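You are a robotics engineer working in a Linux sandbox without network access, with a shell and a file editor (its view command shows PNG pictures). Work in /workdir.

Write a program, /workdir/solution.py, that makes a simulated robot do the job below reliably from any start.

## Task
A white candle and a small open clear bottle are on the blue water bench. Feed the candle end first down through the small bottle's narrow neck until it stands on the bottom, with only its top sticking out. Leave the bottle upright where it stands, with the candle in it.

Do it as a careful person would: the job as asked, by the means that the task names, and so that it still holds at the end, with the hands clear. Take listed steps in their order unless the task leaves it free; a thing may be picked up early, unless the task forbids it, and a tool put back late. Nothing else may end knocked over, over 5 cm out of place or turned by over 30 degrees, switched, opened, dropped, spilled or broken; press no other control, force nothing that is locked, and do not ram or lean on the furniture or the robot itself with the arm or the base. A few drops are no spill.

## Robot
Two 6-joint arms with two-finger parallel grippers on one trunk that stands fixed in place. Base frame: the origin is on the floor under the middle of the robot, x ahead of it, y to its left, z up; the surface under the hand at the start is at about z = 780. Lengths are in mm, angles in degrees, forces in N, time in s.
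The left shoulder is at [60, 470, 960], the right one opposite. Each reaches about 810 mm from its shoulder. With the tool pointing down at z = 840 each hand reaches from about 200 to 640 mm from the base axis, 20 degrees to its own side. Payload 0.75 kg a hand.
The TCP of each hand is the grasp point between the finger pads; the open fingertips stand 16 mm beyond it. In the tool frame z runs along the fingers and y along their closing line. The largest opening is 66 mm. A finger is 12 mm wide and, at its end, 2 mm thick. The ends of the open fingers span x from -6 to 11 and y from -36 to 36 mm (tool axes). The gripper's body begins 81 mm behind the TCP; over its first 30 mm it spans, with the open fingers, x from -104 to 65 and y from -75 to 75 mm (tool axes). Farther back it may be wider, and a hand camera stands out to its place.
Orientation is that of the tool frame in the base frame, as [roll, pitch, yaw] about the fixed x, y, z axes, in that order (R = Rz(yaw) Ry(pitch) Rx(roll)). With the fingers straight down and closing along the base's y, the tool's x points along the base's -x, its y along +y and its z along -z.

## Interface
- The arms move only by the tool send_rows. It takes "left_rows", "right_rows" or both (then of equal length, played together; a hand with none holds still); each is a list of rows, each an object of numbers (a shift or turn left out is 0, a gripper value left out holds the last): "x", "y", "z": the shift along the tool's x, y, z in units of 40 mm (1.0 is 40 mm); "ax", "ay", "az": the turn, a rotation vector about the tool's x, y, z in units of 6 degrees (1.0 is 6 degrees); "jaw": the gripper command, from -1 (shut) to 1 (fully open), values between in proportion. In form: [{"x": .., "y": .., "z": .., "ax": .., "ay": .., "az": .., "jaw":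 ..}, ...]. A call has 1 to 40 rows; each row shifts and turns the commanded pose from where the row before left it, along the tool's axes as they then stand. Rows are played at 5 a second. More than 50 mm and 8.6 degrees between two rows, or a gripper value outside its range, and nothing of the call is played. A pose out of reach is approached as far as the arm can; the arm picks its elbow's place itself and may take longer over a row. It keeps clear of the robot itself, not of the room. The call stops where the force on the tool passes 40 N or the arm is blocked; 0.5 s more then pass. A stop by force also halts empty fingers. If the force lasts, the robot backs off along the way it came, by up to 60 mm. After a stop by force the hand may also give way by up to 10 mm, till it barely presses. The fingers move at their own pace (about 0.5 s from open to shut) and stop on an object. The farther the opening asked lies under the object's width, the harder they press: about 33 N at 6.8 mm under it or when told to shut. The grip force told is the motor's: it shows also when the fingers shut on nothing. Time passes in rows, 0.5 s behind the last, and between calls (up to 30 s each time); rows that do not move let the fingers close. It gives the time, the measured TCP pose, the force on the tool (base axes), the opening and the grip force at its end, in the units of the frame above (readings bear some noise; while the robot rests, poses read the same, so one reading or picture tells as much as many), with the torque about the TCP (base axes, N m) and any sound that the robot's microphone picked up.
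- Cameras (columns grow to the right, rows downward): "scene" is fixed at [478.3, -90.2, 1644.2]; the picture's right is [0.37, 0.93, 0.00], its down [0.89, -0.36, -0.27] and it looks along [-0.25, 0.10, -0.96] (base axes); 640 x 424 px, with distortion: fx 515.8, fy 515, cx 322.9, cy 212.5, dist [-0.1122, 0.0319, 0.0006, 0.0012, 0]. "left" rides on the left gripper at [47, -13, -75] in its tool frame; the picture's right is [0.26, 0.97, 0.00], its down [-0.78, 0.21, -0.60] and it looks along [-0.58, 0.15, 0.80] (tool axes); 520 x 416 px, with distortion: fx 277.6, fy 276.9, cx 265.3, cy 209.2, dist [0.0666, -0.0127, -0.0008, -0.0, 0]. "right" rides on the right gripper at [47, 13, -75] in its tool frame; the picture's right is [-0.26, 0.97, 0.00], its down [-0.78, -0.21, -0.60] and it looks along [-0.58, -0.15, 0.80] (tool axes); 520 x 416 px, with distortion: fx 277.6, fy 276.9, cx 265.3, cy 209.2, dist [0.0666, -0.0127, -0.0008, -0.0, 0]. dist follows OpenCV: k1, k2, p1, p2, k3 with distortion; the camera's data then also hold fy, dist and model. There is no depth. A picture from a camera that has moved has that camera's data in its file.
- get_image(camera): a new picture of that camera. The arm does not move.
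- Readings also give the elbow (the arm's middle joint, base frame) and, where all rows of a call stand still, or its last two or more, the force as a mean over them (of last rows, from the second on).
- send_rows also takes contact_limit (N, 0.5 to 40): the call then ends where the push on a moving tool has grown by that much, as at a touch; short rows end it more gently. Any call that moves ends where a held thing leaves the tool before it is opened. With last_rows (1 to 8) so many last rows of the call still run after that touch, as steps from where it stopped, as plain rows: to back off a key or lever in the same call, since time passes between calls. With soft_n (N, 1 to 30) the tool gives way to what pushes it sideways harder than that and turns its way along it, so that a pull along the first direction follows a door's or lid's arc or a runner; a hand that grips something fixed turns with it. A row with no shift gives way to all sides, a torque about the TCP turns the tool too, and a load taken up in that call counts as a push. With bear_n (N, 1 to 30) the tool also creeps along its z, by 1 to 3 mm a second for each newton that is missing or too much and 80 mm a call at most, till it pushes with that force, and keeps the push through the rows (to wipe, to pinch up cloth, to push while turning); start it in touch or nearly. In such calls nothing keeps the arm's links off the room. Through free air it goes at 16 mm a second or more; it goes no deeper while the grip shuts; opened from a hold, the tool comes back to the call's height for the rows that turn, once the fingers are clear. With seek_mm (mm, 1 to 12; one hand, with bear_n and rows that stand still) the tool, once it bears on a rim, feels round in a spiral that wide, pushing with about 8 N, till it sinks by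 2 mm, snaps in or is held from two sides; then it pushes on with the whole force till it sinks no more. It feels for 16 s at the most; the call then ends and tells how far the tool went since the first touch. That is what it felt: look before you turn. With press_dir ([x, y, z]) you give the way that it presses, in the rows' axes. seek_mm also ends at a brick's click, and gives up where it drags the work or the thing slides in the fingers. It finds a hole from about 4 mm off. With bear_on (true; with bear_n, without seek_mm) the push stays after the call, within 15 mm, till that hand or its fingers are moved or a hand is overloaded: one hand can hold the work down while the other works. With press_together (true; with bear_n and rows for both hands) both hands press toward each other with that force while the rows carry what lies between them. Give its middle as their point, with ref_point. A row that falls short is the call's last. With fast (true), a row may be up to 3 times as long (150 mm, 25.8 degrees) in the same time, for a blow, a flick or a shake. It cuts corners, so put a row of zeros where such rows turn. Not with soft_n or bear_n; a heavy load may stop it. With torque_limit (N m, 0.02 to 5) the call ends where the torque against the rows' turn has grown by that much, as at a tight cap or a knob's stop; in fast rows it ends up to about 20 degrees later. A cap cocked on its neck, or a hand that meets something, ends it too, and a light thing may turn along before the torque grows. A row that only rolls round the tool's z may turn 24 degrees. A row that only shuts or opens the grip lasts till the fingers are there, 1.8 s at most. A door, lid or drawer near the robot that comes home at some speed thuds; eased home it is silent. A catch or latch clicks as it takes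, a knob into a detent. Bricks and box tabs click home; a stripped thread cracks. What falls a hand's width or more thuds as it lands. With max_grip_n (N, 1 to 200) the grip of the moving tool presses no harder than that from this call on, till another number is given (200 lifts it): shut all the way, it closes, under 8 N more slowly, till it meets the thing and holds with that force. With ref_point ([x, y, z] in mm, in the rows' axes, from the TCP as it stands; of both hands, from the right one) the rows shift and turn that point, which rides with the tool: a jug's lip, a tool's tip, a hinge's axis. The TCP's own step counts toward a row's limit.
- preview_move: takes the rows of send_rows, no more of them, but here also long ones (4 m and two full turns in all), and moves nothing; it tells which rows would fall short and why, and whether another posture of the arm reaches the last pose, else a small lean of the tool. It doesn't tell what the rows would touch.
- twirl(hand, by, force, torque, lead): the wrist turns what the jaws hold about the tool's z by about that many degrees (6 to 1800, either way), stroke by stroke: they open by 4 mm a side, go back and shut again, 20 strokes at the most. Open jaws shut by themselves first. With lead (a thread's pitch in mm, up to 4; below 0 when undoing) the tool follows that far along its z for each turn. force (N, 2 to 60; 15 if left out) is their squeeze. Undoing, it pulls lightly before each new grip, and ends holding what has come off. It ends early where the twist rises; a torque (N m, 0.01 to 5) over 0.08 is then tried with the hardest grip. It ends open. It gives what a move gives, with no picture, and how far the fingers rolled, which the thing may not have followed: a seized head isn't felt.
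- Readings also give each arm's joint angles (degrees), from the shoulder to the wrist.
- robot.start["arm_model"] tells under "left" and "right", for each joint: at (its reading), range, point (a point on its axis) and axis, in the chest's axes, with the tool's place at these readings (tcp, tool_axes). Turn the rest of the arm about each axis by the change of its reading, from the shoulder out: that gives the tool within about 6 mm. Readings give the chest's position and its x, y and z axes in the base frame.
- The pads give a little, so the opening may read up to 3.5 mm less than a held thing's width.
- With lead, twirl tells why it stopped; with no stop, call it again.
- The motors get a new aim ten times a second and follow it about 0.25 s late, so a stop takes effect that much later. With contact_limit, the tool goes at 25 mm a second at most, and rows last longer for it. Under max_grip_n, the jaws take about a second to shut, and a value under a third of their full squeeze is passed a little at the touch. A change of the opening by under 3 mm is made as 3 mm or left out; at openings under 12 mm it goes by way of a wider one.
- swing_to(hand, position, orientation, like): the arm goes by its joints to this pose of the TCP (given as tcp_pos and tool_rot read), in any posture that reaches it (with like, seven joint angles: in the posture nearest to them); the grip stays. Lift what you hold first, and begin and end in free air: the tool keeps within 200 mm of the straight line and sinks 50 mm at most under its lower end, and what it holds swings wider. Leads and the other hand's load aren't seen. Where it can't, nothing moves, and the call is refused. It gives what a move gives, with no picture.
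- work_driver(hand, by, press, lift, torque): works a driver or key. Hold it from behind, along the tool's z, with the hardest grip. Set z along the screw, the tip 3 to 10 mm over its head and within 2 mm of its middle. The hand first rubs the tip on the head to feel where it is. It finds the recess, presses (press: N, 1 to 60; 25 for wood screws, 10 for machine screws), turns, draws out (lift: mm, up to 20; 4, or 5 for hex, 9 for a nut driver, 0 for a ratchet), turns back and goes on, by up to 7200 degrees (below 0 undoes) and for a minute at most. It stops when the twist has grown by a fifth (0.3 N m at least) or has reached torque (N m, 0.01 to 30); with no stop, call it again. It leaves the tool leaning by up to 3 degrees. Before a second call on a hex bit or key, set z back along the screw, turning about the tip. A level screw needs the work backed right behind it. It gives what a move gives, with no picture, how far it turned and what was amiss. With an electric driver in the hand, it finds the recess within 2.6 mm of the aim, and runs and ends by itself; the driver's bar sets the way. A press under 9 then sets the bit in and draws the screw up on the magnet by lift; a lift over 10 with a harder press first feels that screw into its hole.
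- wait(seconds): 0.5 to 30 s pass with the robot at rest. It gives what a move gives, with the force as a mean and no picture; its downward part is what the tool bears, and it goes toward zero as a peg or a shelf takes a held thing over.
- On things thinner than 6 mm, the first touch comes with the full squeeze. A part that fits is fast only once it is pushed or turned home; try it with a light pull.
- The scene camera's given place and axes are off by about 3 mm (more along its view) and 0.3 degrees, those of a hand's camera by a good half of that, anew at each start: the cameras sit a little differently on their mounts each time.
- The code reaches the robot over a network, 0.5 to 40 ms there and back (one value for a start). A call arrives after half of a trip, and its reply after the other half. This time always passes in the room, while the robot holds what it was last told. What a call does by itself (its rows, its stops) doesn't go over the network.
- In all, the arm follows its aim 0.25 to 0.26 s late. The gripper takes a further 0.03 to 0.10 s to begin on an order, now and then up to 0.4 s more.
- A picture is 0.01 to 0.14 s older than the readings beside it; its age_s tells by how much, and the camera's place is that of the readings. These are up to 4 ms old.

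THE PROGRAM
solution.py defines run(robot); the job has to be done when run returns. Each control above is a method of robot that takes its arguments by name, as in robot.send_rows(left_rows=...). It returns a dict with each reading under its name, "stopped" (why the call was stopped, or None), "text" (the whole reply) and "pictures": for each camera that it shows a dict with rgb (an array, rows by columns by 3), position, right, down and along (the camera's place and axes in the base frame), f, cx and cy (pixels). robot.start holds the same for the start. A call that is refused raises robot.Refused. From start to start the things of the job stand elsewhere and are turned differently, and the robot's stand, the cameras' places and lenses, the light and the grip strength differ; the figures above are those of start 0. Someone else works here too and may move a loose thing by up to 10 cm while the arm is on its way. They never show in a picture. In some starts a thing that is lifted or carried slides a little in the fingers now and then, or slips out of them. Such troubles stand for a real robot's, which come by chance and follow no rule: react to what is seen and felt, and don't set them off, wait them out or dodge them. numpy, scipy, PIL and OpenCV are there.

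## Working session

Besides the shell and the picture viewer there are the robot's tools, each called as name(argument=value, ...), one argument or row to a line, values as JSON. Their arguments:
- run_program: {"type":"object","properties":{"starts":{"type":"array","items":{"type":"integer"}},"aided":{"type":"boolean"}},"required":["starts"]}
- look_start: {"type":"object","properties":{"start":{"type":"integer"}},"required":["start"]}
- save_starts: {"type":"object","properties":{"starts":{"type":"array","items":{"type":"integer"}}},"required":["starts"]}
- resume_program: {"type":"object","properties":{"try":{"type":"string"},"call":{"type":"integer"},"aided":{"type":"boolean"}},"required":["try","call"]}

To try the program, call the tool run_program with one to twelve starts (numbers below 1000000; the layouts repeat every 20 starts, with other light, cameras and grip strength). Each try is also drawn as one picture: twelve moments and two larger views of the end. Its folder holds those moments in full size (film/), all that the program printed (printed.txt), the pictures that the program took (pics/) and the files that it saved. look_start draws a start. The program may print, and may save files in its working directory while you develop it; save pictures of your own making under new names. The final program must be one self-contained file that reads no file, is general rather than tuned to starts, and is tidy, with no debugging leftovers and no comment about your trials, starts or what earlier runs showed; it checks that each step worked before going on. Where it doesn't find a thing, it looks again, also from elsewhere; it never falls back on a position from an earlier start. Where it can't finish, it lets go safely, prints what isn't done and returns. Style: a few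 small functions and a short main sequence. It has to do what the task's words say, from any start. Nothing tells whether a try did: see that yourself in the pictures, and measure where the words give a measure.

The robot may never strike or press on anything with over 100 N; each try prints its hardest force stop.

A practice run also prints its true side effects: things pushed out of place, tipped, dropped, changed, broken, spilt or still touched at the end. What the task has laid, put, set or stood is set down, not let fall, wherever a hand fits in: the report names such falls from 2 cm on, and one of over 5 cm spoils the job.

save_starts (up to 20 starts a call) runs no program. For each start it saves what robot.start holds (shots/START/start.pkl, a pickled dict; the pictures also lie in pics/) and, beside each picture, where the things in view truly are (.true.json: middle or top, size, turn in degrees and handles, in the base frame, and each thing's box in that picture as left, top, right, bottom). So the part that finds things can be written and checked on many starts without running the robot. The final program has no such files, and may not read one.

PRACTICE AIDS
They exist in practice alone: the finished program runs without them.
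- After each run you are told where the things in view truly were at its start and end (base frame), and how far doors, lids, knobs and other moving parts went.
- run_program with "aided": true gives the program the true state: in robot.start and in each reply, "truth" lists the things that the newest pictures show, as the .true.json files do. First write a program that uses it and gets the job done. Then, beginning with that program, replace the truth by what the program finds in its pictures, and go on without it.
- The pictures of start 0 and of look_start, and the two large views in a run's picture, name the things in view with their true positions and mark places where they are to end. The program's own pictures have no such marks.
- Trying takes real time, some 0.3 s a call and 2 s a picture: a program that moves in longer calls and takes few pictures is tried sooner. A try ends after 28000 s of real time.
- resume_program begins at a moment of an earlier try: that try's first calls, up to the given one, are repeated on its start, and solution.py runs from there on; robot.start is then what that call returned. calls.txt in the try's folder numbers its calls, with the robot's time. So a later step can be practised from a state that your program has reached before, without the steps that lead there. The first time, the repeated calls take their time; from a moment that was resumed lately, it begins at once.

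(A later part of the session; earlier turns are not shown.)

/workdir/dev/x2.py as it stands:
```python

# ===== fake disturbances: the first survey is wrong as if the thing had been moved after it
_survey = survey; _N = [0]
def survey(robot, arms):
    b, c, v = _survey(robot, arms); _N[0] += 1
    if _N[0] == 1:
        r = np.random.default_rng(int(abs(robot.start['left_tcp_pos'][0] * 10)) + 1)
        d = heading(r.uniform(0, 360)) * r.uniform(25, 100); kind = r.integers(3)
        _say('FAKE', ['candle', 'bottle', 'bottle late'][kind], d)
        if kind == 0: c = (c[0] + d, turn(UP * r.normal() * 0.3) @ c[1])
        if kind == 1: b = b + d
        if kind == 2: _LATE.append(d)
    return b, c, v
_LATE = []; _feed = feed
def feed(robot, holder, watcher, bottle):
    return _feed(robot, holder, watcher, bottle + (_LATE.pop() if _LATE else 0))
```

```bash
cd /workdir && sed -i 's/kind = r.integers(3)/kind = 2/' dev/x2.py && cat dev/main.py dev/wrap.py dev/x2.py > solution.py; python3 -m py_compile solution.py; rm -rf __pycache__; sed -n '/^# -* the job/,$p' dev/main.py; awk 'length>120{print FILENAME": "FNR": "length}' dev/main.py
```

```text
# ---------------------------------------------------------------- the job

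def views_of_bench(robot, arms):
    """The fixed camera's view, then views from the hands at several places."""
    yield View(robot.get_image(camera="scene")["pictures"]["scene"], 0.5)
    for y in (250, 120):
        for arm in arms:
            arm.park(200, y)
            yield arm.look()


def survey(robot, arms):
    """The bottle's foot, the lying candle (None if there is none), and the view that showed the candle."""
    bottle = candle = shown = None
    for arm in arms:
        arm.park()
    for view in views_of_bench(robot, arms):
        bottle = find_bottle(view) if bottle is None else bottle
        if candle is None:
            candle, shown = find_candle(view), view
        if bottle is not None and candle is not None:
            break
    for arm in arms:
        arm.park()
    if bottle is None:
        raise Trouble("no standing bottle is to be seen")
    return bottle, candle, shown


def watch(watcher, bottle, angle):
    """A view of the bottle from aside, set right by the bottle's standing upright; None if it is not there."""
    way = heading(-watcher.side * angle)
    place = bottle - 190 * way + 280 * UP
    if np.linalg.norm(watcher.pos - place) > 15:
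        watcher.move(place, watcher.leant(place, frame(0.18 * way - UP, -way)))
    view = watcher.look()
    foot, axis, match = fit([view], "glass", BOTTLE, bottle, UP, watcher.pos, 6, 4)
    level = swing(axis, UP)
    if match < 0.7 or apart(watcher.pos + level @ (foot - watcher.pos), bottle) > 35:
        return None
    view.eye, view.axes = bottle + level @ (view.eye - foot), view.axes @ level.T
    return view


def watch_twice(watcher, bottle):
    """Two such views from different sides, the nearer first."""
    angles = sorted((10, 60), key=lambda angle: apart(watcher.pos, bottle - 190 * heading(-watcher.side * angle)))
    views = [watch(watcher, bottle, angle) for angle in angles]
    return None if None in views else views


def room(holder, grip, axis, bottle):
    """By how much the hand can take the lying candle at grip, within reach and with its body clear of the bottle."""
    x, y = (bottle - grip) @ axis, (bottle - grip) @ np.cross(UP, axis)
    gap = np.hypot(np.maximum(np.abs(x + 27) - 90, 0), np.maximum(np.abs(y) - 75, 0)) - 45
    return np.minimum(gap, holder.spare(grip, unit(LEAN * axis - UP)))


def close_look(holder, base, axis):
    """The lying candle as the hand's camera sees it, and the rotation that takes out the hand's unread tilt."""
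    seen, way, match = fit([holder.look()], "wax", CANDLE, base, axis, holder.pos, 8, 4)
    if match < 0.5 or apart(seen + 100 * way, base + 100 * axis) > 45:
        raise Trouble("the candle is not where it was")
    level = swing(way, unit(way * [1, 1, 0]))
    return holder.pos + level @ (seen - holder.pos), level @ way, level


def pick(holder, watcher, candle, bottle, hold):
    """Grips the lying candle that far from its flat end, the fingertips at the bench; begins the hand's trail."""
    (base, axis), level = candle, np.eye(3)
    if room(holder, base + hold * axis, axis, bottle) < 0:
        raise Trouble("the hand has no room to take the candle")
    holder.open(46)
    for height in (980, 865, 820, 820, 820):
        pos = np.r_[(base + hold * axis)[:2], height]
        rot = level.T @ holder.downward(pos, axis)
        holder.move(pos, holder.leant(pos, rot) if height > 850 else rot, within=15 if height > 850 else 3)
        if height > RIM and watch(watcher, bottle, 60) is None:
            raise Trouble("the bottle is not where it was")
        base, axis, level = close_look(holder, base, axis)
        if height < 850 and apart(base + hold * axis, holder.pos) < 5:
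            break
    holder.creep(np.r_[(base + hold * axis)[:2], BENCH + 20], rot)
    holder.touch_down()
    base, axis, _ = close_look(holder, base, axis)
    if abs((holder.pos - base) @ axis - hold) > (6 if hold == HOLD else 15) or holder.pos[2] > base[2] + 20:
        raise Trouble("the fingers came down beside their place on the candle")
    holder.open(0)
    if not holder.holds():
        raise Trouble("the fingers missed the candle")
    holder.trail = [(holder.pos, holder.rot)]


def lay_down(holder, pos, rot):
    holder.move(pos + 18 * UP, rot, within=5)
    holder.creep(pos + 4 * UP, rot)
    holder.touch_down()
    holder.open(46)
    holder.rise(980)


def make_room(holder, watcher, candle, bottle, view):
    """Lays the candle a little aside, on free bench, if the hand has no room to take it by its top."""
    base, axis = candle
    first = max((HOLD, 100, 80, 120, 60, 140, 40, 25), key=lambda hold: min(room(holder, base + hold * axis, axis, bottle), 0))
    if first == HOLD:
        return candle
    shifts = np.mgrid[-150:151:10, -150:151:10, 0:1].reshape(3, -1).T
    spots = shifts[:, None] + np.mgrid[-10:211:10, -25:26:10].reshape(2, -1).T @ [axis, np.cross(UP, axis)]
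    own = (np.abs(spots @ axis - 100) < 115) & (np.abs(spots @ np.cross(UP, axis)) < 26)
    taken = 1 - (own | (view.sample("bench", base + spots) > 0.4)).mean(1)
    lack = sum(np.maximum(15 - room(holder, base + shifts + hold * axis, axis, bottle), 0) for hold in (first, HOLD))
    shift = shifts[np.argmin(np.linalg.norm(shifts, axis=1) + 1000 * taken + 5 * lack)]
    pick(holder, watcher, candle, bottle, first)
    pos, rot = holder.pos, holder.rot
    holder.move(pos + 20 * UP, rot, within=5)
    lay_down(holder, pos + shift, rot)
    return base + shift, axis


def stand_up(holder, bottle):
    """Lifts the candle above the bottle's mouth and turns its flat end down."""
    spot, clear = np.r_[holder.pos[:2], 1000], np.array([220, 200 * holder.side, 1060])
    # The wrist turns badly where it lies straight, so it stays bent as far as the reach allows.
    slant = -holder.side * np.interp(apart(bottle, holder.shoulder), (735, 770), (22, 10))
    rolls = np.linspace(holder.roll(), slant % 360, int(abs(slant % 360 - holder.roll()) / 60) + 1)
    poses = [(spot, holder.leant(spot, holder.rot))]
    if len(rolls) > 1:  # a wide turn is made away from the things on the bench
        poses += [(clear, frame(-UP, heading(bearing(clear - holder.shoulder) + roll))) for roll in rolls]
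    fingers = heading(bearing(bottle - holder.shoulder) + slant) + LEAN * UP
    poses += [(np.r_[spot[:2], RIM + 45 + HOLD], frame(fingers, UP))]
    for pose in poses:
        holder.move(*pose)
        holder.trail.append(pose)


def measure(views, base, axis):
    """The held candle's flat end and axis, from what the views show of it above the bottle's mouth."""
    sunk = (RIM - base[2]) / axis[2]
    shown = CANDLE if sunk < 0 else np.vstack([[sunk, CANDLE[1, 1]], CANDLE[2:]])
    pivot = base + (HOLD if sunk < 0 else (HOLD + sunk) / 2) * axis
    return fit(views, "wax", shown, base, axis, pivot, *((8, 5) if sunk < 0 else (4, 2)))


def next_height(base, axis, bottle):
    """To which height the candle's end may go next, going by how well it is in line with the bottle's neck."""
    off = apart(base + max(RIM - base[2], 0) * axis, bottle)
    if base[2] < RIM - 6 and off < 10:
        return base[2] - 50 if base[2] > FLOOR + 65 else FLOOR + 10 if base[2] > FLOOR + 20 else FLOOR
    if base[2] < RIM + 18 and off < 3 and axis[2] > np.cos(np.radians(2)):
        return RIM - 18
    return RIM + 12 if off < 15 else RIM + 28


def feed(robot, holder, watcher, bottle):
    """Brings the candle in line with the bottle and lowers it, look by look, till it stands on the bottom."""
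    grip = np.array([8 * holder.rot[:, 2] - HOLD * UP, UP]) @ holder.rot  # its end and its axis in the tool's frame
    home, height = holder.pos, RIM + 45
    for _ in range(20):
        rot = swing(holder.rot @ grip[1], UP) @ holder.rot
        pos = np.r_[bottle[:2], height] - rot @ grip[0]
        if height > RIM:
            holder.rise(pos[2])
            holder.move(pos, rot, within=2 if height < RIM + 20 else 15)
        elif height > FLOOR:
            holder.creep(pos, rot)
        else:
            holder.touch_down()
        views = watch_twice(watcher, bottle)
        if views is None:
            holder.rise(home[2])
            holder.move(home)
            watcher.park()
            bottle = next((b for b in map(find_bottle, views_of_bench(robot, [watcher])) if b is not None), None)
            if bottle is None:
                raise Trouble("no standing bottle is to be seen")
            watcher.park()
            height = RIM + 45
            continue
        base, axis, match = measure(views, holder.pos + holder.rot @ grip[0], holder.rot @ grip[1])
        if match < 0.4:
            raise Trouble("the held candle is not to be seen over the bottle")
        grip = np.array([base - holder.pos, axis]) @ holder.rot
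        if height == FLOOR and base[2] < FLOOR + 6:
            return bottle
        height = next_height(base, axis, bottle)
    raise Trouble("the candle does not go down into the bottle")


def let_go(holder):
    holder.open(66)
    holder.move(holder.pos - 70 * holder.rot[:, 2] + 10 * UP)
    holder.rise(1150)


def stands_in(watcher, bottle):
    """Whether the bottle is upright, with the candle's top as far out of it as when it stands on the bottom."""
    views = watch_twice(watcher, bottle)
    if views is None:
        return False
    base, axis, match = measure(views, np.r_[bottle[:2], FLOOR], UP)
    return match > 0.6 and abs(base[2] - FLOOR) < 8 and apart(base + (RIM - FLOOR) * axis, bottle) < 12


def put_back(holder):
    """Takes a candle that is still held back the way it came, and frees the hand."""
    if holder.holds() and holder.trail:
        holder.rise(holder.trail[-1][0][2])
        for pose in holder.trail[:0:-1]:
            holder.move(*pose)
        lay_down(holder, *holder.trail[0])
    holder.open(66)


def attempt(robot, holder, watcher):
    """One go at the job, from whatever state the bench is in."""
    bottle, candle, view = survey(robot, (holder, watcher))
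    if apart(bottle, holder.shoulder) > 780:
        raise Trouble("the bottle stands out of reach")
    if candle is not None:
        candle = make_room(holder, watcher, candle, bottle, view)
        pick(holder, watcher, candle, bottle, HOLD)
        stand_up(holder, bottle)
        bottle = feed(robot, holder, watcher, bottle)
        let_go(holder)
    if not stands_in(watcher, bottle):
        raise Trouble("the candle is not to be seen standing in the bottle")


def trouble_with(step, *args):
    """Runs the step, and gives the trouble that it ran into, if any."""
    try:
        step(*args)
    except Trouble as trouble:
        return trouble
    return None


def run(robot):
    holder, watcher = Arm(robot, "left"), Arm(robot, "right")
    for _ in range(10):
        trouble = trouble_with(attempt, robot, holder, watcher)
        if trouble is None:
            break
        trouble_with(put_back, holder)
    trouble_with(watcher.park)
    trouble_with(holder.park)
    print(f"Not done: {trouble}." if trouble else "The candle stands in the bottle.")
dev/main.py: 192: 125
dev/main.py: 451: 127
```

run_program(
  starts=[1,2,7,13],
  aided=true,
)

```text
start 1: the program ran to its end; ended at 107 s after 75 calls; force stops 0; side effects: none; picture: runs/020_start1/film.png
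truly, at the start (base frame, mm): candle middle [420.0, 120.0, 789.0], turned 0.0 degrees; school bottle top [399.0, -67.0, 784.0], turned -41.0 degrees; school water bottle middle [399.0, -67.0, 860.0], turned -41.0 degrees; catch basin middle [520.0, 370.0, 815.0], turned 134.0 degrees; bottle cap middle [400.0, -220.0, 788.0], turned -90.0 degrees; urn tap lever middle [535.0, -290.0, 953.0], turned to 0.0 degrees (shut 0.0, open 60.0); bottled water with its pump middle [707.0, 40.0, 960.0], turned -90.0 degrees; urn heat dial middle [582.0, -230.0, 831.0], turned to 180.0 degrees (shut 180.0, open 0.0); bucket riser middle [750.0, 370.0, 870.0], turned -90.0 degrees
truly, at the end (base frame, mm): candle middle [402.0, -66.0, 884.0], turned 5.0 degrees; urn tap lever middle [535.0, -290.0, 953.0], turned to 0.0 degrees (shut 0.0, open 60.0); bottle cap middle [400.0, -220.0, 788.0], turned -90.0 degrees; catch basin middle [520.0, 370.0, 815.0], turned 134.0 degrees; school water bottle middle [399.0, -67.0, 860.0], turned -41.0 degrees; urn heat dial middle [582.0, -230.0, 831.0], turned to 180.0 degrees (shut 180.0, open 0.0)
truly, parts that move: urn tap lever turns from 0 (shut) to 60 (open) degrees: 0 at the start, 0 to 0 on the way, 0 at the end; urn heat dial turns from 180 (shut) to 0 (open) degrees: 180 at the start, 180 to 180 on the way, 180 at the end; hand-wash bucket tap turns from 0 (shut) to 90 (open) degrees: 0 at the start, 0 to 0 on the way, 0 at the end
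The candle stands in the bottle.

start 2: the program ran to its end; ended at 104 s after 72 calls; force stops 0; side effects: none; picture: runs/020_start2/film.png
truly, at the start (base frame, mm): candle middle [370.0, 120.0, 789.0], turned 0.0 degrees; school bottle top [370.0, -103.0, 784.0], turned 92.0 degrees; school water bottle middle [370.0, -103.0, 860.0], turned 92.0 degrees; urn tap lever middle [485.0, -290.0, 953.0], turned to 0.0 degrees (shut 0.0, open 60.0); bottle cap middle [350.0, -220.0, 788.0], turned -90.0 degrees; catch basin middle [470.0, 370.0, 815.0], turned 134.0 degrees; urn heat dial middle [532.0, -230.0, 831.0], turned to 180.0 degrees (shut 180.0, open 0.0); bottled water with its pump middle [657.0, 40.0, 960.0], turned -90.0 degrees; hand-wash bucket middle [677.0, 370.0, 1080.0], turned -90.0 degrees; bucket riser middle [700.0, 370.0, 870.0], turned -90.0 degrees; urn middle [615.0, -290.0, 975.0], turned -90.0 degrees; blue drinking cup middle [371.0, 570.0, 833.0], turned -12.0 degrees
truly, at the end (base frame, mm): candle middle [374.0, -103.0, 884.0], turned 12.0 degrees; school bottle top [370.0, -103.0, 784.0], turned 92.0 degrees; urn tap lever middle [485.0, -290.0, 953.0], turned to 0.0 degrees (shut 0.0, open 60.0); bottle cap middle [350.0, -220.0, 788.0], turned -90.0 degrees; school water bottle middle [370.0, -103.0, 860.0], turned 92.0 degrees; catch basin middle [470.0, 370.0, 815.0], turned 134.0 degrees; blue drinking cup middle [371.0, 570.0, 833.0], turned -12.0 degrees; urn heat dial middle [532.0, -230.0, 831.0], turned to 180.0 degrees (shut 180.0, open 0.0); urn middle [615.0, -290.0, 975.0], turned -90.0 degrees; hand-wash bucket middle [677.0, 370.0, 1080.0], turned -90.0 degrees
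truly, parts that move: urn tap lever turns from 0 (shut) to 60 (open) degrees: 0 at the start, 0 to 0 on the way, 0 at the end; urn heat dial turns from 180 (shut) to 0 (open) degrees: 180 at the start, 180 to 180 on the way, 180 at the end; hand-wash bucket tap turns from 0 (shut) to 90 (open) degrees: 0 at the start, 0 to 0 on the way, 0 at the end
The candle stands in the bottle.

start 7: the program ran to its end; ended at 123 s after 87 calls; force stops 0; side effects: none; picture: runs/020_start7/film.png
truly, at the start (base frame, mm): candle middle [370.0, 120.0, 789.0], turned 0.0 degrees; school bottle top [365.0, -93.0, 784.0], turned -83.0 degrees; school water bottle middle [365.0, -93.0, 860.0], turned -83.0 degrees; urn tap lever middle [485.0, -290.0, 953.0], turned to 0.0 degrees (shut 0.0, open 60.0); bottle cap middle [350.0, -220.0, 788.0], turned -90.0 degrees; hand-wash bucket tap middle [545.0, 370.0, 1009.0], turned to 0.0 degrees (shut 0.0, open 90.0); catch basin middle [470.0, 370.0, 815.0], turned 134.0 degrees; urn heat dial middle [532.0, -230.0, 831.0], turned to 180.0 degrees (shut 180.0, open 0.0); bottled water with its pump middle [657.0, 40.0, 960.0], turned -90.0 degrees; urn lid middle [641.0, -290.0, 1187.0], turned -90.0 degrees; hand-wash bucket middle [677.0, 370.0, 1080.0], turned -90.0 degrees
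truly, at the end (base frame, mm): candle middle [368.0, -94.0, 884.0], turned 7.0 degrees; urn tap lever middle [485.0, -290.0, 953.0], turned to 0.0 degrees (shut 0.0, open 60.0); bottle cap middle [350.0, -220.0, 788.0], turned -90.0 degrees; catch basin middle [470.0, 370.0, 815.0], turned 134.0 degrees; school water bottle middle [365.0, -93.0, 860.0], turned -83.0 degrees; blue drinking cup middle [371.0, 570.0, 833.0], turned -12.0 degrees; urn heat dial middle [532.0, -230.0, 831.0], turned to 180.0 degrees (shut 180.0, open 0.0); urn lid middle [641.0, -290.0, 1187.0], turned -90.0 degrees; urn middle [615.0, -290.0, 975.0], turned -90.0 degrees
truly, parts that move: urn tap lever turns from 0 (shut) to 60 (open) degrees: 0 at the start, 0 to 0 on the way, 0 at the end; hand-wash bucket tap turns from 0 (shut) to 90 (open) degrees: 0 at the start, 0 to 0 on the way, 0 at the end; urn heat dial turns from 180 (shut) to 0 (open) degrees: 180 at the start, 180 to 180 on the way, 180 at the end; water treatment plunger slides from 0 (shut) to 16 (open) mm: -0 at the start, -0 to -0 on the way, -0 at the end
The candle stands in the bottle.

start 13: the program ran to its end; ended at 105 s after 73 calls; force stops 0; side effects: none; picture: runs/020_start13/film.png
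truly, at the start (base frame, mm): candle middle [370.0, 120.0, 789.0], turned 0.0 degrees; school bottle top [341.0, -105.0, 784.0], turned -122.0 degrees; urn tap lever middle [485.0, -290.0, 953.0], turned to 0.0 degrees (shut 0.0, open 60.0); school water bottle middle [341.0, -105.0, 860.0], turned -122.0 degrees; bottle cap middle [350.0, -220.0, 788.0], turned -90.0 degrees; urn heat dial middle [532.0, -230.0, 831.0], turned to 180.0 degrees (shut 180.0, open 0.0); urn middle [615.0, -290.0, 975.0], turned -90.0 degrees; urn lid middle [641.0, -290.0, 1187.0], turned -90.0 degrees; bottled water with its pump middle [657.0, 40.0, 960.0], turned -90.0 degrees; catch basin middle [470.0, 370.0, 815.0], turned 134.0 degrees
truly, at the end (base frame, mm): candle middle [346.0, -106.0, 884.0], turned 6.0 degrees; school bottle top [341.0, -105.0, 784.0], turned -122.0 degrees; urn tap lever middle [485.0, -290.0, 953.0], turned to 0.0 degrees (shut 0.0, open 60.0); bottle cap middle [350.0, -220.0, 788.0], turned -90.0 degrees; school water bottle middle [341.0, -105.0, 860.0], turned -122.0 degrees; catch basin middle [470.0, 370.0, 815.0], turned 134.0 degrees; urn heat dial middle [532.0, -230.0, 831.0], turned to 180.0 degrees (shut 180.0, open 0.0); urn lid middle [641.0, -290.0, 1187.0], turned -90.0 degrees; hand-wash bucket middle [677.0, 370.0, 1080.0], turned -90.0 degrees; urn middle [615.0, -290.0, 975.0], turned -90.0 degrees
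truly, parts that move: urn tap lever turns from 0 (shut) to 60 (open) degrees: 0 at the start, 0 to 0 on the way, 0 at the end; urn heat dial turns from 180 (shut) to 0 (open) degrees: 180 at the start, 180 to 180 on the way, 180 at the end; hand-wash bucket tap turns from 0 (shut) to 90 (open) degrees: 0 at the start, 0 to 0 on the way, 0 at the end
The candle stands in the bottle.
```

```bash
cd /workdir && cat dev/mk.sh && cat -n dev/main.py
```

```text
cd /workdir; cat dev/main.py dev/wrap.py > solution.py; python3 -m py_compile solution.py && rm -rf __pycache__
     1	"""Feeds a candle, end first, into a small bottle: one hand holds it, the other hand's camera guides it."""
     2	import cv2
     3	import numpy as np
     4	from scipy.ndimage import map_coordinates
     5	from scipy.spatial.transform import Rotation
     6	
     7	UP = np.array([0.0, 0.0, 1.0])
     8	BENCH, FLOOR, RIM = 780.0, 784.0, 940.0  # heights of the bench, the bottle's inner bottom and its mouth
     9	CANDLE = np.array([[0, 0], [0, 10.5], [184, 10.5], [202, 2], [202, 0]])  # (way along the axis, radius)
    10	BOTTLE = np.array([[0, 0], [0, 32.6], [110, 32.6], [138, 20], [160, 20], [160, 0]])
    11	HOLD = 176.0  # from the candle's flat end to the fingers, which so stay above the bottle's mouth
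    12	LEAN = 0.14  # slope of the fingers toward the wick as they take the candle
    13	JOINTS = [0, 1, 3, 4, 5, 6]
    14	PLAY = np.radians([0.1, 1.1, 0.38, 0.1, 0.14, 0.1])  # by how much friction keeps each joint behind its aim
    15	
    16	
    17	class Trouble(Exception):
    18	    """A step did not work."""
    19	
    20	
    21	# ---------------------------------------------------------------- geometry
    22	
    23	def unit(vector):
    24	    return np.asarray(vector, float) / np.linalg.norm(vector, axis=-1, keepdims=True)
    25	
    26	
    27	def apart(a, b):
    28	    """Level distance between two points."""
    29	    return np.hypot(*(a - b)[:2])
    30	
    31	
    32	def heading(degrees):
    33	    return np.array([np.cos(np.radians(degrees)), np.sin(np.radians(degrees)), 0.0])
    34	
    35	
    36	def bearing(vector):
    37	    return np.degrees(np.arctan2(vector[1], vector[0]))
    38	
    39	
    40	def turn(vector):
    41	    return Rotation.from_rotvec(vector).as_matrix()
    42	
    43	
    44	def turn_vector(rotation):
    45	    return Rotation.from_matrix(rotation).as_rotvec()
    46	
    47	
    48	def swing(a, b):
    49	    """The least rotation that takes direction a to direction b."""
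    50	    return Rotation.from_quat(np.r_[np.cross(a, b), 1 + a @ b]).as_matrix()
    51	
    52	
    53	def frame(z, x):
    54	    """The tool's axes, with the fingers along z and the camera on the side of x."""
    55	    y = unit(np.cross(z, x))
    56	    return np.c_[np.cross(y, unit(z)), y, unit(z)]
    57	
    58	
    59	# ---------------------------------------------------------------- seeing
    60	
    61	class View:
    62	    """A picture with its camera, and layers that tell how much each pixel looks like bench, wax or glass."""
    63	
    64	    def __init__(self, picture, slack):
    65	        self.slack = slack  # degrees by which the camera's given axes may be off
    66	        self.eye = np.array(picture["position"], float)
    67	        self.axes = np.array([picture[key] for key in ("right", "down", "along")], float)
    68	        self.focal = np.array([picture["f"], picture.get("fy", picture["f"])])
    69	        self.centre = np.array([picture["cx"], picture["cy"]])
    70	        self.dist = np.array(picture.get("dist", np.zeros(5)), float)
    71	        r, g, b = np.log(cv2.GaussianBlur(np.float32(picture["rgb"]), (0, 0), 0.8) + 4).transpose(2, 0, 1)
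    72	        red, yellow = r - g, g - b
    73	        blue = (red < -0.12) & (red > -0.4) & (np.abs(yellow) < 0.12) & (g > 4.5)
    74	        cast = np.median([red[blue], yellow[blue]], axis=1) if blue.mean() > 0.03 else (-0.21, 0.01)
    75	        red, yellow, lit = red - cast[0], yellow - cast[1], np.clip((g - 4.1) / 0.4, 0, 1)
    76	        self.layers = {
    77	            "bench": lit * np.exp(-(red / 0.15) ** 2 - (yellow / 0.12) ** 2),
    78	            "wax": lit * np.exp(-((red - 0.21) / 0.13) ** 2 - ((yellow - 0.07) / 0.18) ** 2),
    79	            "glass": lit * np.exp(-((red - 0.055) / 0.11) ** 2 - ((yellow - 0.085) / 0.06) ** 2),
    80	        }
    81	
    82	    def project(self, points):
    83	        seen = (points - self.eye) @ self.axes.T
    84	        xy = seen[..., :2] / np.maximum(seen[..., 2:], 1)
    85	        r2 = np.minimum((xy ** 2).sum(-1, keepdims=True), 2)
    86	        k1, k2, p1, p2, k3 = self.dist
    87	        skew = np.array([p2, p1])
    88	        xy = xy * (1 + r2 * (k1 + r2 * (k2 + r2 * k3)) + 2 * (xy @ skew)[..., None]) + r2 * skew
    89	        return xy * self.focal + self.centre
    90	
    91	    def sample(self, layer, points):
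    92	        """The layer's values at points in space; NaN outside the picture."""
    93	        pixels = self.project(points)
    94	        return map_coordinates(self.layers[layer], [pixels[..., 1], pixels[..., 0]], order=1, cval=np.nan)
    95	
    96	    def patches(self, layer, height):
    97	        """Middle, long axis, length and breadth of each patch in the layer, were it lying at that height."""
    98	        mask = cv2.morphologyEx(np.uint8(self.layers[layer] > 0.5), cv2.MORPH_OPEN, np.ones((3, 3)))
    99	        for contour in cv2.findContours(mask, cv2.RETR_LIST, cv2.CHAIN_APPROX_NONE)[0]:
   100	            if cv2.contourArea(contour) > 150:
   101	                flat = cv2.undistortPoints((contour - self.centre) / self.focal, np.eye(3), self.dist)[:, 0]
   102	                rays = np.c_[flat, np.ones(len(flat))] @ self.axes
   103	                points = self.eye + rays * (height - self.eye[2]) / np.minimum(rays[:, 2:], -0.05)
   104	                middle, sides, angle = cv2.minAreaRect(np.float32(points[:, :2]))
   105	                if 150 < middle[0] < 600 and abs(middle[1]) < 500:
   106	                    yield np.r_[middle, height], heading(angle + 90 * (sides[1] > sides[0])), max(sides), min(sides)
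   107	
   108	
   109	def outline(profile, base, axis, eye):
   110	    """Points and outward normals on the silhouette of a round thing, as seen from the eye."""
   111	    along = (eye - base) @ axis
   112	    across = eye - base - along * axis
   113	    off, u = np.linalg.norm(across), unit(across)
   114	    v = np.cross(axis, u)
   115	    steps = np.diff(profile, axis=0)
   116	    faces = unit(np.c_[-steps[:, 1], steps[:, 0]])
   117	    points, tangents = [], []
   118	    for (s, r), step, (ns, nr) in zip(profile, steps, faces):
   119	        cos = (r * nr - (along - s) * ns) / (off * nr) if nr else 2
   120	        for side in (-1, 1) if abs(cos) < 1 else ():
   121	            ray = cos * u + side * np.sqrt(1 - cos ** 2) * v
   122	            k = np.arange(2, step[0], 4)[:, None] / step[0]
   123	            points.append(base + (s + k * step[0]) * axis + (r + k * step[1]) * ray)
   124	            tangents.append(side * (0 * k + step[0] * axis + step[1] * ray))
   125	    for (s, r), before, after in zip(profile[1:], faces, faces[1:]):
   126	        angle = np.linspace(0, 2 * np.pi, int(20 * r ** 0.4), endpoint=False)[:, None]
   127	        ray = np.cos(angle) * u + np.sin(angle) * v
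   128	        facing = [(along - s) * ns + (off * np.cos(angle[:, 0]) - r) * nr > 0 for ns, nr in (before, after)]
   129	        edge = (facing[0] != facing[1]) & (before[0] < after[0])
   130	        points.append((base + s * axis + r * ray)[edge])
   131	        tangents.append((np.cross(axis, ray) * np.where(facing[0], -1, 1)[:, None])[edge])
   132	    points = np.vstack(points)
   133	    return points, unit(np.cross(points - eye, np.vstack(tangents)))
   134	
   135	
   136	def edges(view, layer, points, normals, reach):
   137	    """How many pixels outside each outline point the layer falls most steeply, by how much, and a pixel's size."""
   138	    pixel = np.linalg.norm(points - view.eye, axis=1) / view.focal[0]
   139	    t = np.arange(-reach - 2.5, reach + 2.6, 0.5)
   140	    line = view.sample(layer, points[:, None] + (normals * pixel[:, None])[:, None] * t[:, None])
   141	    fall = np.nan_to_num(line[:, :-10] - line[:, 10:]) + np.nan_to_num(line[:, 3:-7] - line[:, 7:-3])
   142	    peak = fall.max(1, keepdims=True)
   143	    near = np.abs(np.arange(fall.shape[1]) - fall.argmax(1)[:, None]) < 5
   144	    weight = np.maximum(fall - 0.7 * peak, 0) * near + 1e-9
   145	    return weight @ t[5:-5] / weight.sum(1), np.where(np.isnan(line[:, len(t) // 2]), np.nan, peak[:, 0] / 2), pixel
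   146	
   147	
   148	def rough_fit(views, layer, profile, base, axis, pivot, sigma):
   149	    """The shift and turn, sought at random, that put most of the layer inside the outline and least outside."""
   150	    random, best, width = np.random.default_rng(0), np.zeros((1, 6)), sigma
   151	    shapes = [[part[::2] for part in outline(profile, base, axis, view.eye)] for view in views]
   152	    for gap in (6, 5, 4, 3):
   153	        tries = best[0] + random.normal(size=(700, 6)) * width
   154	        rots, score = turn(tries[:, 3:]).transpose(0, 2, 1), -0.008 * ((tries / sigma) ** 2).sum(1)
   155	        for view, (points, normals) in zip(views, shapes):
   156	            depth = np.minimum(gap * np.linalg.norm(points - view.eye, axis=1) / view.focal[0], profile[1, 1])
   157	            inner, outer = (view.sample(layer, (points + k * depth[:, None] * normals - pivot) @ rots + pivot
   158	                                        + tries[:, None, :3]) for k in (-1, 1))
   159	            score += np.nan_to_num(inner - outer).mean(1)
   160	        best = tries[np.argsort(-score)[:25]]
   161	        width = 0.7 * best.std(0) + 0.03 * sigma
   162	    return best[0]
   163	
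   164	
   165	def fit(views, layer, profile, base, axis, pivot, shift, degrees):
   166	    """Shifts a round thing and turns it about the pivot, by about so much, till its outline lies on the edges.
   167	
   168	    Gives its base, its axis, and the share of its outline that matches."""
   169	    sigma = np.r_[np.broadcast_to(shift, 3), np.radians(np.broadcast_to(degrees, 3))]
   170	    x = rough_fit(views, layer, profile, base, axis, pivot, sigma)
   171	    for reach in (8, 6, 4, 3, 3):
   172	        rot, centre = turn(x[3:]), pivot + x[:3]
   173	        rows, gaps, shares = [], [], []
   174	        for view in views:
   175	            points, normals = outline(profile, rot @ (base - pivot) + centre, rot @ axis, view.eye)
   176	            gap, strength, pixel = edges(view, layer, points, normals, reach)
   177	            found = strength > 0.2
   178	            rows.append((np.c_[normals, np.cross(points - centre, normals)] / pixel[:, None])[found])
   179	            gaps.append(gap[found])
   180	            shares.append((found & (np.abs(gap) < 1.5)).sum() / max(np.isfinite(strength).sum(), len(gap) / 2))
   181	        rows, gaps, change = np.vstack(rows), np.concatenate(gaps), np.zeros(6)
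   182	        for _ in range(4):
   183	            weighted = rows.T / (1 + ((gaps - rows @ change) / (reach / 3)) ** 2)
   184	            change = np.linalg.solve(weighted @ rows + np.diag(sigma ** -2), weighted @ gaps - x / sigma ** 2)
   185	        x = x + change
   186	    rot = turn(x[3:])
   187	    return rot @ (base - pivot) + pivot + x[:3], rot @ axis, min(shares)
   188	
   189	
   190	def find_candle(view):
   191	    """The flat end and the direction to the wick of the lying candle, or None."""
   192	    fits = [fit([view], "wax", CANDLE, middle - 98 * axis, axis, middle, [6, 6, 3 * view.slack], [view.slack, view.slack, 2])
   193	            for middle, way, length, breadth in view.patches("wax", BENCH + 9)
   194	            if 150 < length < 280 and 10 < breadth < 40 for axis in (way, -way)]
   195	    base, axis, match = max(fits, key=lambda found: found[2], default=(None, None, 0))
   196	    return (np.r_[base[:2], BENCH + 9], unit(axis * [1, 1, 0])) if match > 0.9 else None
   197	
   198	
   199	def find_bottle(view):
   200	    """The foot of the standing bottle, or None."""
   201	    fits = [fit([view], "glass", BOTTLE, middle - 75 * UP, UP, middle, [10, 10, 3 * view.slack], view.slack)
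   202	            for middle, _, length, breadth in view.patches("glass", BENCH + 75)
   203	            if 50 < length < 320 and 45 < breadth < 130]
   204	    foot, _, match = max(fits, key=lambda found: found[2], default=(None, None, 0))
   205	    return np.r_[foot[:2], BENCH] if match > 0.55 else None
   206	
   207	
   208	# ---------------------------------------------------------------- moving
   209	
   210	class Arm:
   211	    """One arm: straight moves that allow for the joints' friction, its fingers and its camera."""
   212	
   213	    def __init__(self, robot, name):
   214	        model, chest = robot.start["arm_model"][name], np.array(robot.start["chest position"])
   215	        self.robot, self.name, self.side = robot, name, 1 if name == "left" else -1
   216	        self.zero, self.limits = np.radians(model["at"])[JOINTS], np.radians(model["range"])[JOINTS].T
   217	        self.points, self.axes = np.array(model["point"])[JOINTS] + chest, unit(np.array(model["axis"])[JOINTS])
   218	        self.tool = np.array(model["tcp"]) + chest, Rotation.from_matrix(np.transpose(model["tool_axes"])).as_matrix()
   219	        self.shoulder, self.lead, self.trail = self.points[1], np.zeros(6), []
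   220	        self.read(robot.start)
   221	
   222	    def read(self, reply):
   223	        self.joints = np.radians(reply[self.name + "_joint angles"])[JOINTS]
   224	        self.pos = np.array(reply[self.name + "_tcp_pos"], float)
   225	        self.rot = Rotation.from_euler("xyz", reply[self.name + "_tool_rot"], degrees=True).as_matrix()
   226	        self.width = reply[self.name + "_gripper_width"]
   227	
   228	    def chain(self, joints):
   229	        """The tool's place and axes, and the joints' places and axes."""
   230	        rot, shift, points, axes = np.eye(3), np.zeros(3), [], []
   231	        for point, axis, step in zip(self.points, self.axes, turn(self.axes * (joints - self.zero)[:, None])):
   232	            points.append(rot @ point + shift)
   233	            axes.append(rot @ axis)
   234	            rot, shift = rot @ step, shift + rot @ (point - step @ point)
   235	        return rot @ self.tool[0] + shift, rot @ self.tool[1], np.array(points), np.array(axes)
   236	
   237	    def solve(self, pos, rot, joints):
   238	        for _ in range(40):
   239	            now_pos, now_rot, points, axes = self.chain(joints)
   240	            error = np.r_[pos - now_pos, 200 * turn_vector(rot @ now_rot.T)]
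   241	            if np.linalg.norm(error) < 0.05:
   242	                return joints
   243	            slope = np.c_[np.cross(axes, now_pos - points), 200 * axes]
   244	            step = np.linalg.solve(slope @ slope.T + 25 * np.eye(6), slope @ error)
   245	            joints = np.clip(joints + step * min(1, 0.3 / np.abs(step).max()), *(self.limits + [[0.05], [-0.05]]))
   246	        raise Trouble(f"the {self.name} arm does not reach {pos.round()}")
   247	
   248	    def path(self, pos, rot, step):
   249	        """Joint angles along the straight way to the pose."""
< truncated lines 252-308 >
... * UP)
   307	            if self.pos[2] > height - 1.2:
   308	                return self.send([dict(zip("xyz", (4 * UP @ self.rot / 40).tolist()))])
   309	        raise Trouble("the hand met nothing on its way down")
   310	
   311	    def open(self, width):
   312	        self.send([{"jaw": width / 33 - 1}])
   313	
   314	    def holds(self):
   315	        return 14 < self.width < 24
   316	
   317	    def look(self):
   318	        return View(self.robot.get_image(camera=self.name)["pictures"][self.name], 3.0)
   319	
   320	    def spare(self, pos, fingers):
   321	        """How much easy reach is left with the tool there and its fingers pointing that way."""
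   322	        return 580 - np.linalg.norm(pos - 200 * fingers - self.shoulder, axis=-1)
   323	
   324	    def leant(self, pos, rot):
   325	        """These axes of the tool, leant outward as far as it takes to reach pos with ease."""
   326	        hinge = unit(np.cross(pos - self.shoulder, UP))
   327	        leans = [turn(hinge * angle) @ rot for angle in np.radians(range(0, 50, 3))]
   328	        return next((lean for lean in leans if self.spare(pos, lean[:, 2]) > 0), leans[-1])
   329	
   330	    def roll(self):
   331	        """Where the camera is round the hanging tool, from outward; the wrist cannot pass outward."""
   332	        return (bearing(self.rot[:, 0]) - bearing(self.pos - self.shoulder)) % 360
   333	
   334	    def downward(self, pos, way):
   335	        """The tool's axes for taking a thing at pos, with the camera as nearly toward way as the wrist allows."""
   336	        outward, roll = bearing(pos - self.shoulder), self.roll()
   337	        way = heading(outward + np.clip(roll + (bearing(way) - outward - roll + 180) % 360 - 180, 13, 347))
   338	        return frame(LEAN * way - UP, way)
   339	
   340	    def park(self, x=260, y=330):
   341	        pos = np.array([x, self.side * y, 1080.0])
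   342	        if np.linalg.norm(self.pos - pos) > 20:
   343	            self.rise(1030)
   344	            self.move(pos, frame(-UP, self.shoulder - pos))
   345	
   346	
   347	# ---------------------------------------------------------------- the job
   348	
   349	def views_of_bench(robot, arms):
   350	    """The fixed camera's view, then views from the hands at several places."""
   351	    yield View(robot.get_image(camera="scene")["pictures"]["scene"], 0.5)
   352	    for y in (250, 120):
   353	        for arm in arms:
   354	            arm.park(200, y)
   355	            yield arm.look()
   356	
   357	
   358	def survey(robot, arms):
   359	    """The bottle's foot, the lying candle (None if there is none), and the view that showed the candle."""
   360	    bottle = candle = shown = None
   361	    for arm in arms:
   362	        arm.park()
   363	    for view in views_of_bench(robot, arms):
   364	        bottle = find_bottle(view) if bottle is None else bottle
   365	        if candle is None:
   366	            candle, shown = find_candle(view), view
   367	        if bottle is not None and candle is not None:
   368	            break
   369	    for arm in arms:
   370	        arm.park()
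   371	    if bottle is None:
   372	        raise Trouble("no standing bottle is to be seen")
   373	    return bottle, candle, shown
   374	
   375	
   376	def watch(watcher, bottle, angle):
   377	    """A view of the bottle from aside, set right by the bottle's standing upright; None if it is not there."""
   378	    way = heading(-watcher.side * angle)
   379	    place = bottle - 190 * way + 280 * UP
   380	    if np.linalg.norm(watcher.pos - place) > 15:
   381	        watcher.move(place, watcher.leant(place, frame(0.18 * way - UP, -way)))
   382	    view = watcher.look()
   383	    foot, axis, match = fit([view], "glass", BOTTLE, bottle, UP, watcher.pos, 6, 4)
   384	    level = swing(axis, UP)
   385	    if match < 0.7 or apart(watcher.pos + level @ (foot - watcher.pos), bottle) > 35:
   386	        return None
   387	    view.eye, view.axes = bottle + level @ (view.eye - foot), view.axes @ level.T
   388	    return view
   389	
   390	
   391	def watch_twice(watcher, bottle):
   392	    """Two such views from different sides, the nearer first."""
   393	    angles = sorted((10, 60), key=lambda angle: apart(watcher.pos, bottle - 190 * heading(-watcher.side * angle)))
   394	    views = [watch(watcher, bottle, angle) for angle in angles]
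   395	    return None if None in views else views
   396	
   397	
   398	def room(holder, grip, axis, bottle):
   399	    """By how much the hand can take the lying candle at grip, within reach and with its body clear of the bottle."""
   400	    x, y = (bottle - grip) @ axis, (bottle - grip) @ np.cross(UP, axis)
   401	    gap = np.hypot(np.maximum(np.abs(x + 27) - 90, 0), np.maximum(np.abs(y) - 75, 0)) - 45
   402	    return np.minimum(gap, holder.spare(grip, unit(LEAN * axis - UP)))
   403	
   404	
   405	def close_look(holder, base, axis):
   406	    """The lying candle as the hand's camera sees it, and the rotation that takes out the hand's unread tilt."""
   407	    seen, way, match = fit([holder.look()], "wax", CANDLE, base, axis, holder.pos, 8, 4)
   408	    if match < 0.5 or apart(seen + 100 * way, base + 100 * axis) > 45:
   409	        raise Trouble("the candle is not where it was")
   410	    level = swing(way, unit(way * [1, 1, 0]))
   411	    return holder.pos + level @ (seen - holder.pos), level @ way, level
   412	
   413	
   414	def pick(holder, watcher, candle, bottle, hold):
   415	    """Grips the lying candle that far from its flat end, the fingertips at the bench; begins the hand's trail."""
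   416	    (base, axis), level = candle, np.eye(3)
   417	    if room(holder, base + hold * axis, axis, bottle) < 0:
   418	        raise Trouble("the hand has no room to take the candle")
   419	    holder.open(46)
   420	    for height in (980, 865, 820, 820, 820):
   421	        pos = np.r_[(base + hold * axis)[:2], height]
   422	        rot = level.T @ holder.downward(pos, axis)
   423	        holder.move(pos, holder.leant(pos, rot) if height > 850 else rot, within=15 if height > 850 else 3)
   424	        if height > RIM and watch(watcher, bottle, 60) is None:
   425	            raise Trouble("the bottle is not where it was")
   426	        base, axis, level = close_look(holder, base, axis)
   427	        if height < 850 and apart(base + hold * axis, holder.pos) < 5:
   428	            break
   429	    holder.creep(np.r_[(base + hold * axis)[:2], BENCH + 20], rot)
   430	    holder.touch_down()
   431	    base, axis, _ = close_look(holder, base, axis)
   432	    if abs((holder.pos - base) @ axis - hold) > (6 if hold == HOLD else 15) or holder.pos[2] > base[2] + 20:
   433	        raise Trouble("the fingers came down beside their place on the candle")
   434	    holder.open(0)
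   435	    if not holder.holds():
   436	        raise Trouble("the fingers missed the candle")
   437	    holder.trail = [(holder.pos, holder.rot)]
   438	
   439	
   440	def lay_down(holder, pos, rot):
   441	    holder.move(pos + 18 * UP, rot, within=5)
   442	    holder.creep(pos + 4 * UP, rot)
   443	    holder.touch_down()
   444	    holder.open(46)
   445	    holder.rise(980)
   446	
   447	
   448	def make_room(holder, watcher, candle, bottle, view):
   449	    """Lays the candle a little aside, on free bench, if the hand has no room to take it by its top."""
   450	    base, axis = candle
   451	    first = max((HOLD, 100, 80, 120, 60, 140, 40, 25), key=lambda hold: min(room(holder, base + hold * axis, axis, bottle), 0))
   452	    if first == HOLD:
   453	        return candle
   454	    shifts = np.mgrid[-150:151:10, -150:151:10, 0:1].reshape(3, -1).T
   455	    spots = shifts[:, None] + np.mgrid[-10:211:10, -25:26:10].reshape(2, -1).T @ [axis, np.cross(UP, axis)]
   456	    own = (np.abs(spots @ axis - 100) < 115) & (np.abs(spots @ np.cross(UP, axis)) < 26)
   457	    taken = 1 - (own | (view.sample("bench", base + spots) > 0.4)).mean(1)
   458	    lack = sum(np.maximum(15 - room(holder, base + shifts + hold * axis, axis, bottle), 0) for hold in (first, HOLD))
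   459	    shift = shifts[np.argmin(np.linalg.norm(shifts, axis=1) + 1000 * taken + 5 * lack)]
   460	    pick(holder, watcher, candle, bottle, first)
   461	    pos, rot = holder.pos, holder.rot
   462	    holder.move(pos + 20 * UP, rot, within=5)
   463	    lay_down(holder, pos + shift, rot)
   464	    return base + shift, axis
   465	
   466	
   467	def stand_up(holder, bottle):
   468	    """Lifts the candle above the bottle's mouth and turns its flat end down."""
   469	    spot, clear = np.r_[holder.pos[:2], 1000], np.array([220, 200 * holder.side, 1060])
   470	    # The wrist turns badly where it lies straight, so it stays bent as far as the reach allows.
   471	    slant = -holder.side * np.interp(apart(bottle, holder.shoulder), (735, 770), (22, 10))
   472	    rolls = np.linspace(holder.roll(), slant % 360, int(abs(slant % 360 - holder.roll()) / 60) + 1)
   473	    poses = [(spot, holder.leant(spot, holder.rot))]
   474	    if len(rolls) > 1:  # a wide turn is made away from the things on the bench
   475	        poses += [(clear, frame(-UP, heading(bearing(clear - holder.shoulder) + roll))) for roll in rolls]
   476	    fingers = heading(bearing(bottle - holder.shoulder) + slant) + LEAN * UP
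   477	    poses += [(np.r_[spot[:2], RIM + 45 + HOLD], frame(fingers, UP))]
   478	    for pose in poses:
   479	        holder.move(*pose)
   480	        holder.trail.append(pose)
   481	
   482	
   483	def measure(views, base, axis):
   484	    """The held candle's flat end and axis, from what the views show of it above the bottle's mouth."""
   485	    sunk = (RIM - base[2]) / axis[2]
   486	    shown = CANDLE if sunk < 0 else np.vstack([[sunk, CANDLE[1, 1]], CANDLE[2:]])
   487	    pivot = base + (HOLD if sunk < 0 else (HOLD + sunk) / 2) * axis
   488	    return fit(views, "wax", shown, base, axis, pivot, *((8, 5) if sunk < 0 else (4, 2)))
   489	
   490	
   491	def next_height(base, axis, bottle):
   492	    """To which height the candle's end may go next, going by how well it is in line with the bottle's neck."""
   493	    off = apart(base + max(RIM - base[2], 0) * axis, bottle)
   494	    if base[2] < RIM - 6 and off < 10:
   495	        return base[2] - 50 if base[2] > FLOOR + 65 else FLOOR + 10 if base[2] > FLOOR + 20 else FLOOR
   496	    if base[2] < RIM + 18 and off < 3 and axis[2] > np.cos(np.radians(2)):
   497	        return RIM - 18
   498	    return RIM + 12 if off < 15 else RIM + 28
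   499	
   500	
   501	def feed(robot, holder, watcher, bottle):
   502	    """Brings the candle in line with the bottle and lowers it, look by look, till it stands on the bottom."""
   503	    grip = np.array([8 * holder.rot[:, 2] - HOLD * UP, UP]) @ holder.rot  # its end and its axis in the tool's frame
   504	    home, height = holder.pos, RIM + 45
   505	    for _ in range(20):
   506	        rot = swing(holder.rot @ grip[1], UP) @ holder.rot
   507	        pos = np.r_[bottle[:2], height] - rot @ grip[0]
   508	        if height > RIM:
   509	            holder.rise(pos[2])
   510	            holder.move(pos, rot, within=2 if height < RIM + 20 else 15)
   511	        elif height > FLOOR:
   512	            holder.creep(pos, rot)
   513	        else:
   514	            holder.touch_down()
   515	        views = watch_twice(watcher, bottle)
   516	        if views is None:
   517	            holder.rise(home[2])
   518	            holder.move(home)
   519	            watcher.park()
   520	            bottle = next((b for b in map(find_bottle, views_of_bench(robot, [watcher])) if b is not None), None)
   521	            if bottle is None:
   522	                raise Trouble("no standing bottle is to be seen")
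   523	            watcher.park()
   524	            height = RIM + 45
   525	            continue
   526	        base, axis, match = measure(views, holder.pos + holder.rot @ grip[0], holder.rot @ grip[1])
   527	        if match < 0.4:
   528	            raise Trouble("the held candle is not to be seen over the bottle")
   529	        grip = np.array([base - holder.pos, axis]) @ holder.rot
   530	        if height == FLOOR and base[2] < FLOOR + 6:
   531	            return bottle
   532	        height = next_height(base, axis, bottle)
   533	    raise Trouble("the candle does not go down into the bottle")
   534	
   535	
   536	def let_go(holder):
   537	    holder.open(66)
   538	    holder.move(holder.pos - 70 * holder.rot[:, 2] + 10 * UP)
   539	    holder.rise(1150)
   540	
   541	
   542	def stands_in(watcher, bottle):
   543	    """Whether the bottle is upright, with the candle's top as far out of it as when it stands on the bottom."""
   544	    views = watch_twice(watcher, bottle)
   545	    if views is None:
   546	        return False
   547	    base, axis, match = measure(views, np.r_[bottle[:2], FLOOR], UP)
   548	    return match > 0.6 and abs(base[2] - FLOOR) < 8 and apart(base + (RIM - FLOOR) * axis, bottle) < 12
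   549	
   550	
   551	def put_back(holder):
   552	    """Takes a candle that is still held back the way it came, and frees the hand."""
   553	    if holder.holds() and holder.trail:
   554	        holder.rise(holder.trail[-1][0][2])
   555	        for pose in holder.trail[:0:-1]:
   556	            holder.move(*pose)
   557	        lay_down(holder, *holder.trail[0])
   558	    holder.open(66)
   559	
   560	
   561	def attempt(robot, holder, watcher):
   562	    """One go at the job, from whatever state the bench is in."""
   563	    bottle, candle, view = survey(robot, (holder, watcher))
   564	    if apart(bottle, holder.shoulder) > 780:
   565	        raise Trouble("the bottle stands out of reach")
   566	    if candle is not None:
   567	        candle = make_room(holder, watcher, candle, bottle, view)
   568	        pick(holder, watcher, candle, bottle, HOLD)
   569	        stand_up(holder, bottle)
   570	        bottle = feed(robot, holder, watcher, bottle)
   571	        let_go(holder)
   572	    if not stands_in(watcher, bottle):
   573	        raise Trouble("the candle is not to be seen standing in the bottle")
   574	
   575	
   576	def trouble_with(step, *args):
   577	    """Runs the step, and gives the trouble that it ran into, if any."""
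   578	    try:
   579	        step(*args)
   580	    except Trouble as trouble:
   581	        return trouble
   582	    return None
   583	
   584	
   585	def run(robot):
   586	    holder, watcher = Arm(robot, "left"), Arm(robot, "right")
   587	    for _ in range(10):
   588	        trouble = trouble_with(attempt, robot, holder, watcher)
   589	        if trouble is None:
   590	            break
   591	        trouble_with(put_back, holder)
   592	    trouble_with(watcher.park)
   593	    trouble_with(holder.park)
   594	    print(f"Not done: {trouble}." if trouble else "The candle stands in the bottle.")
```

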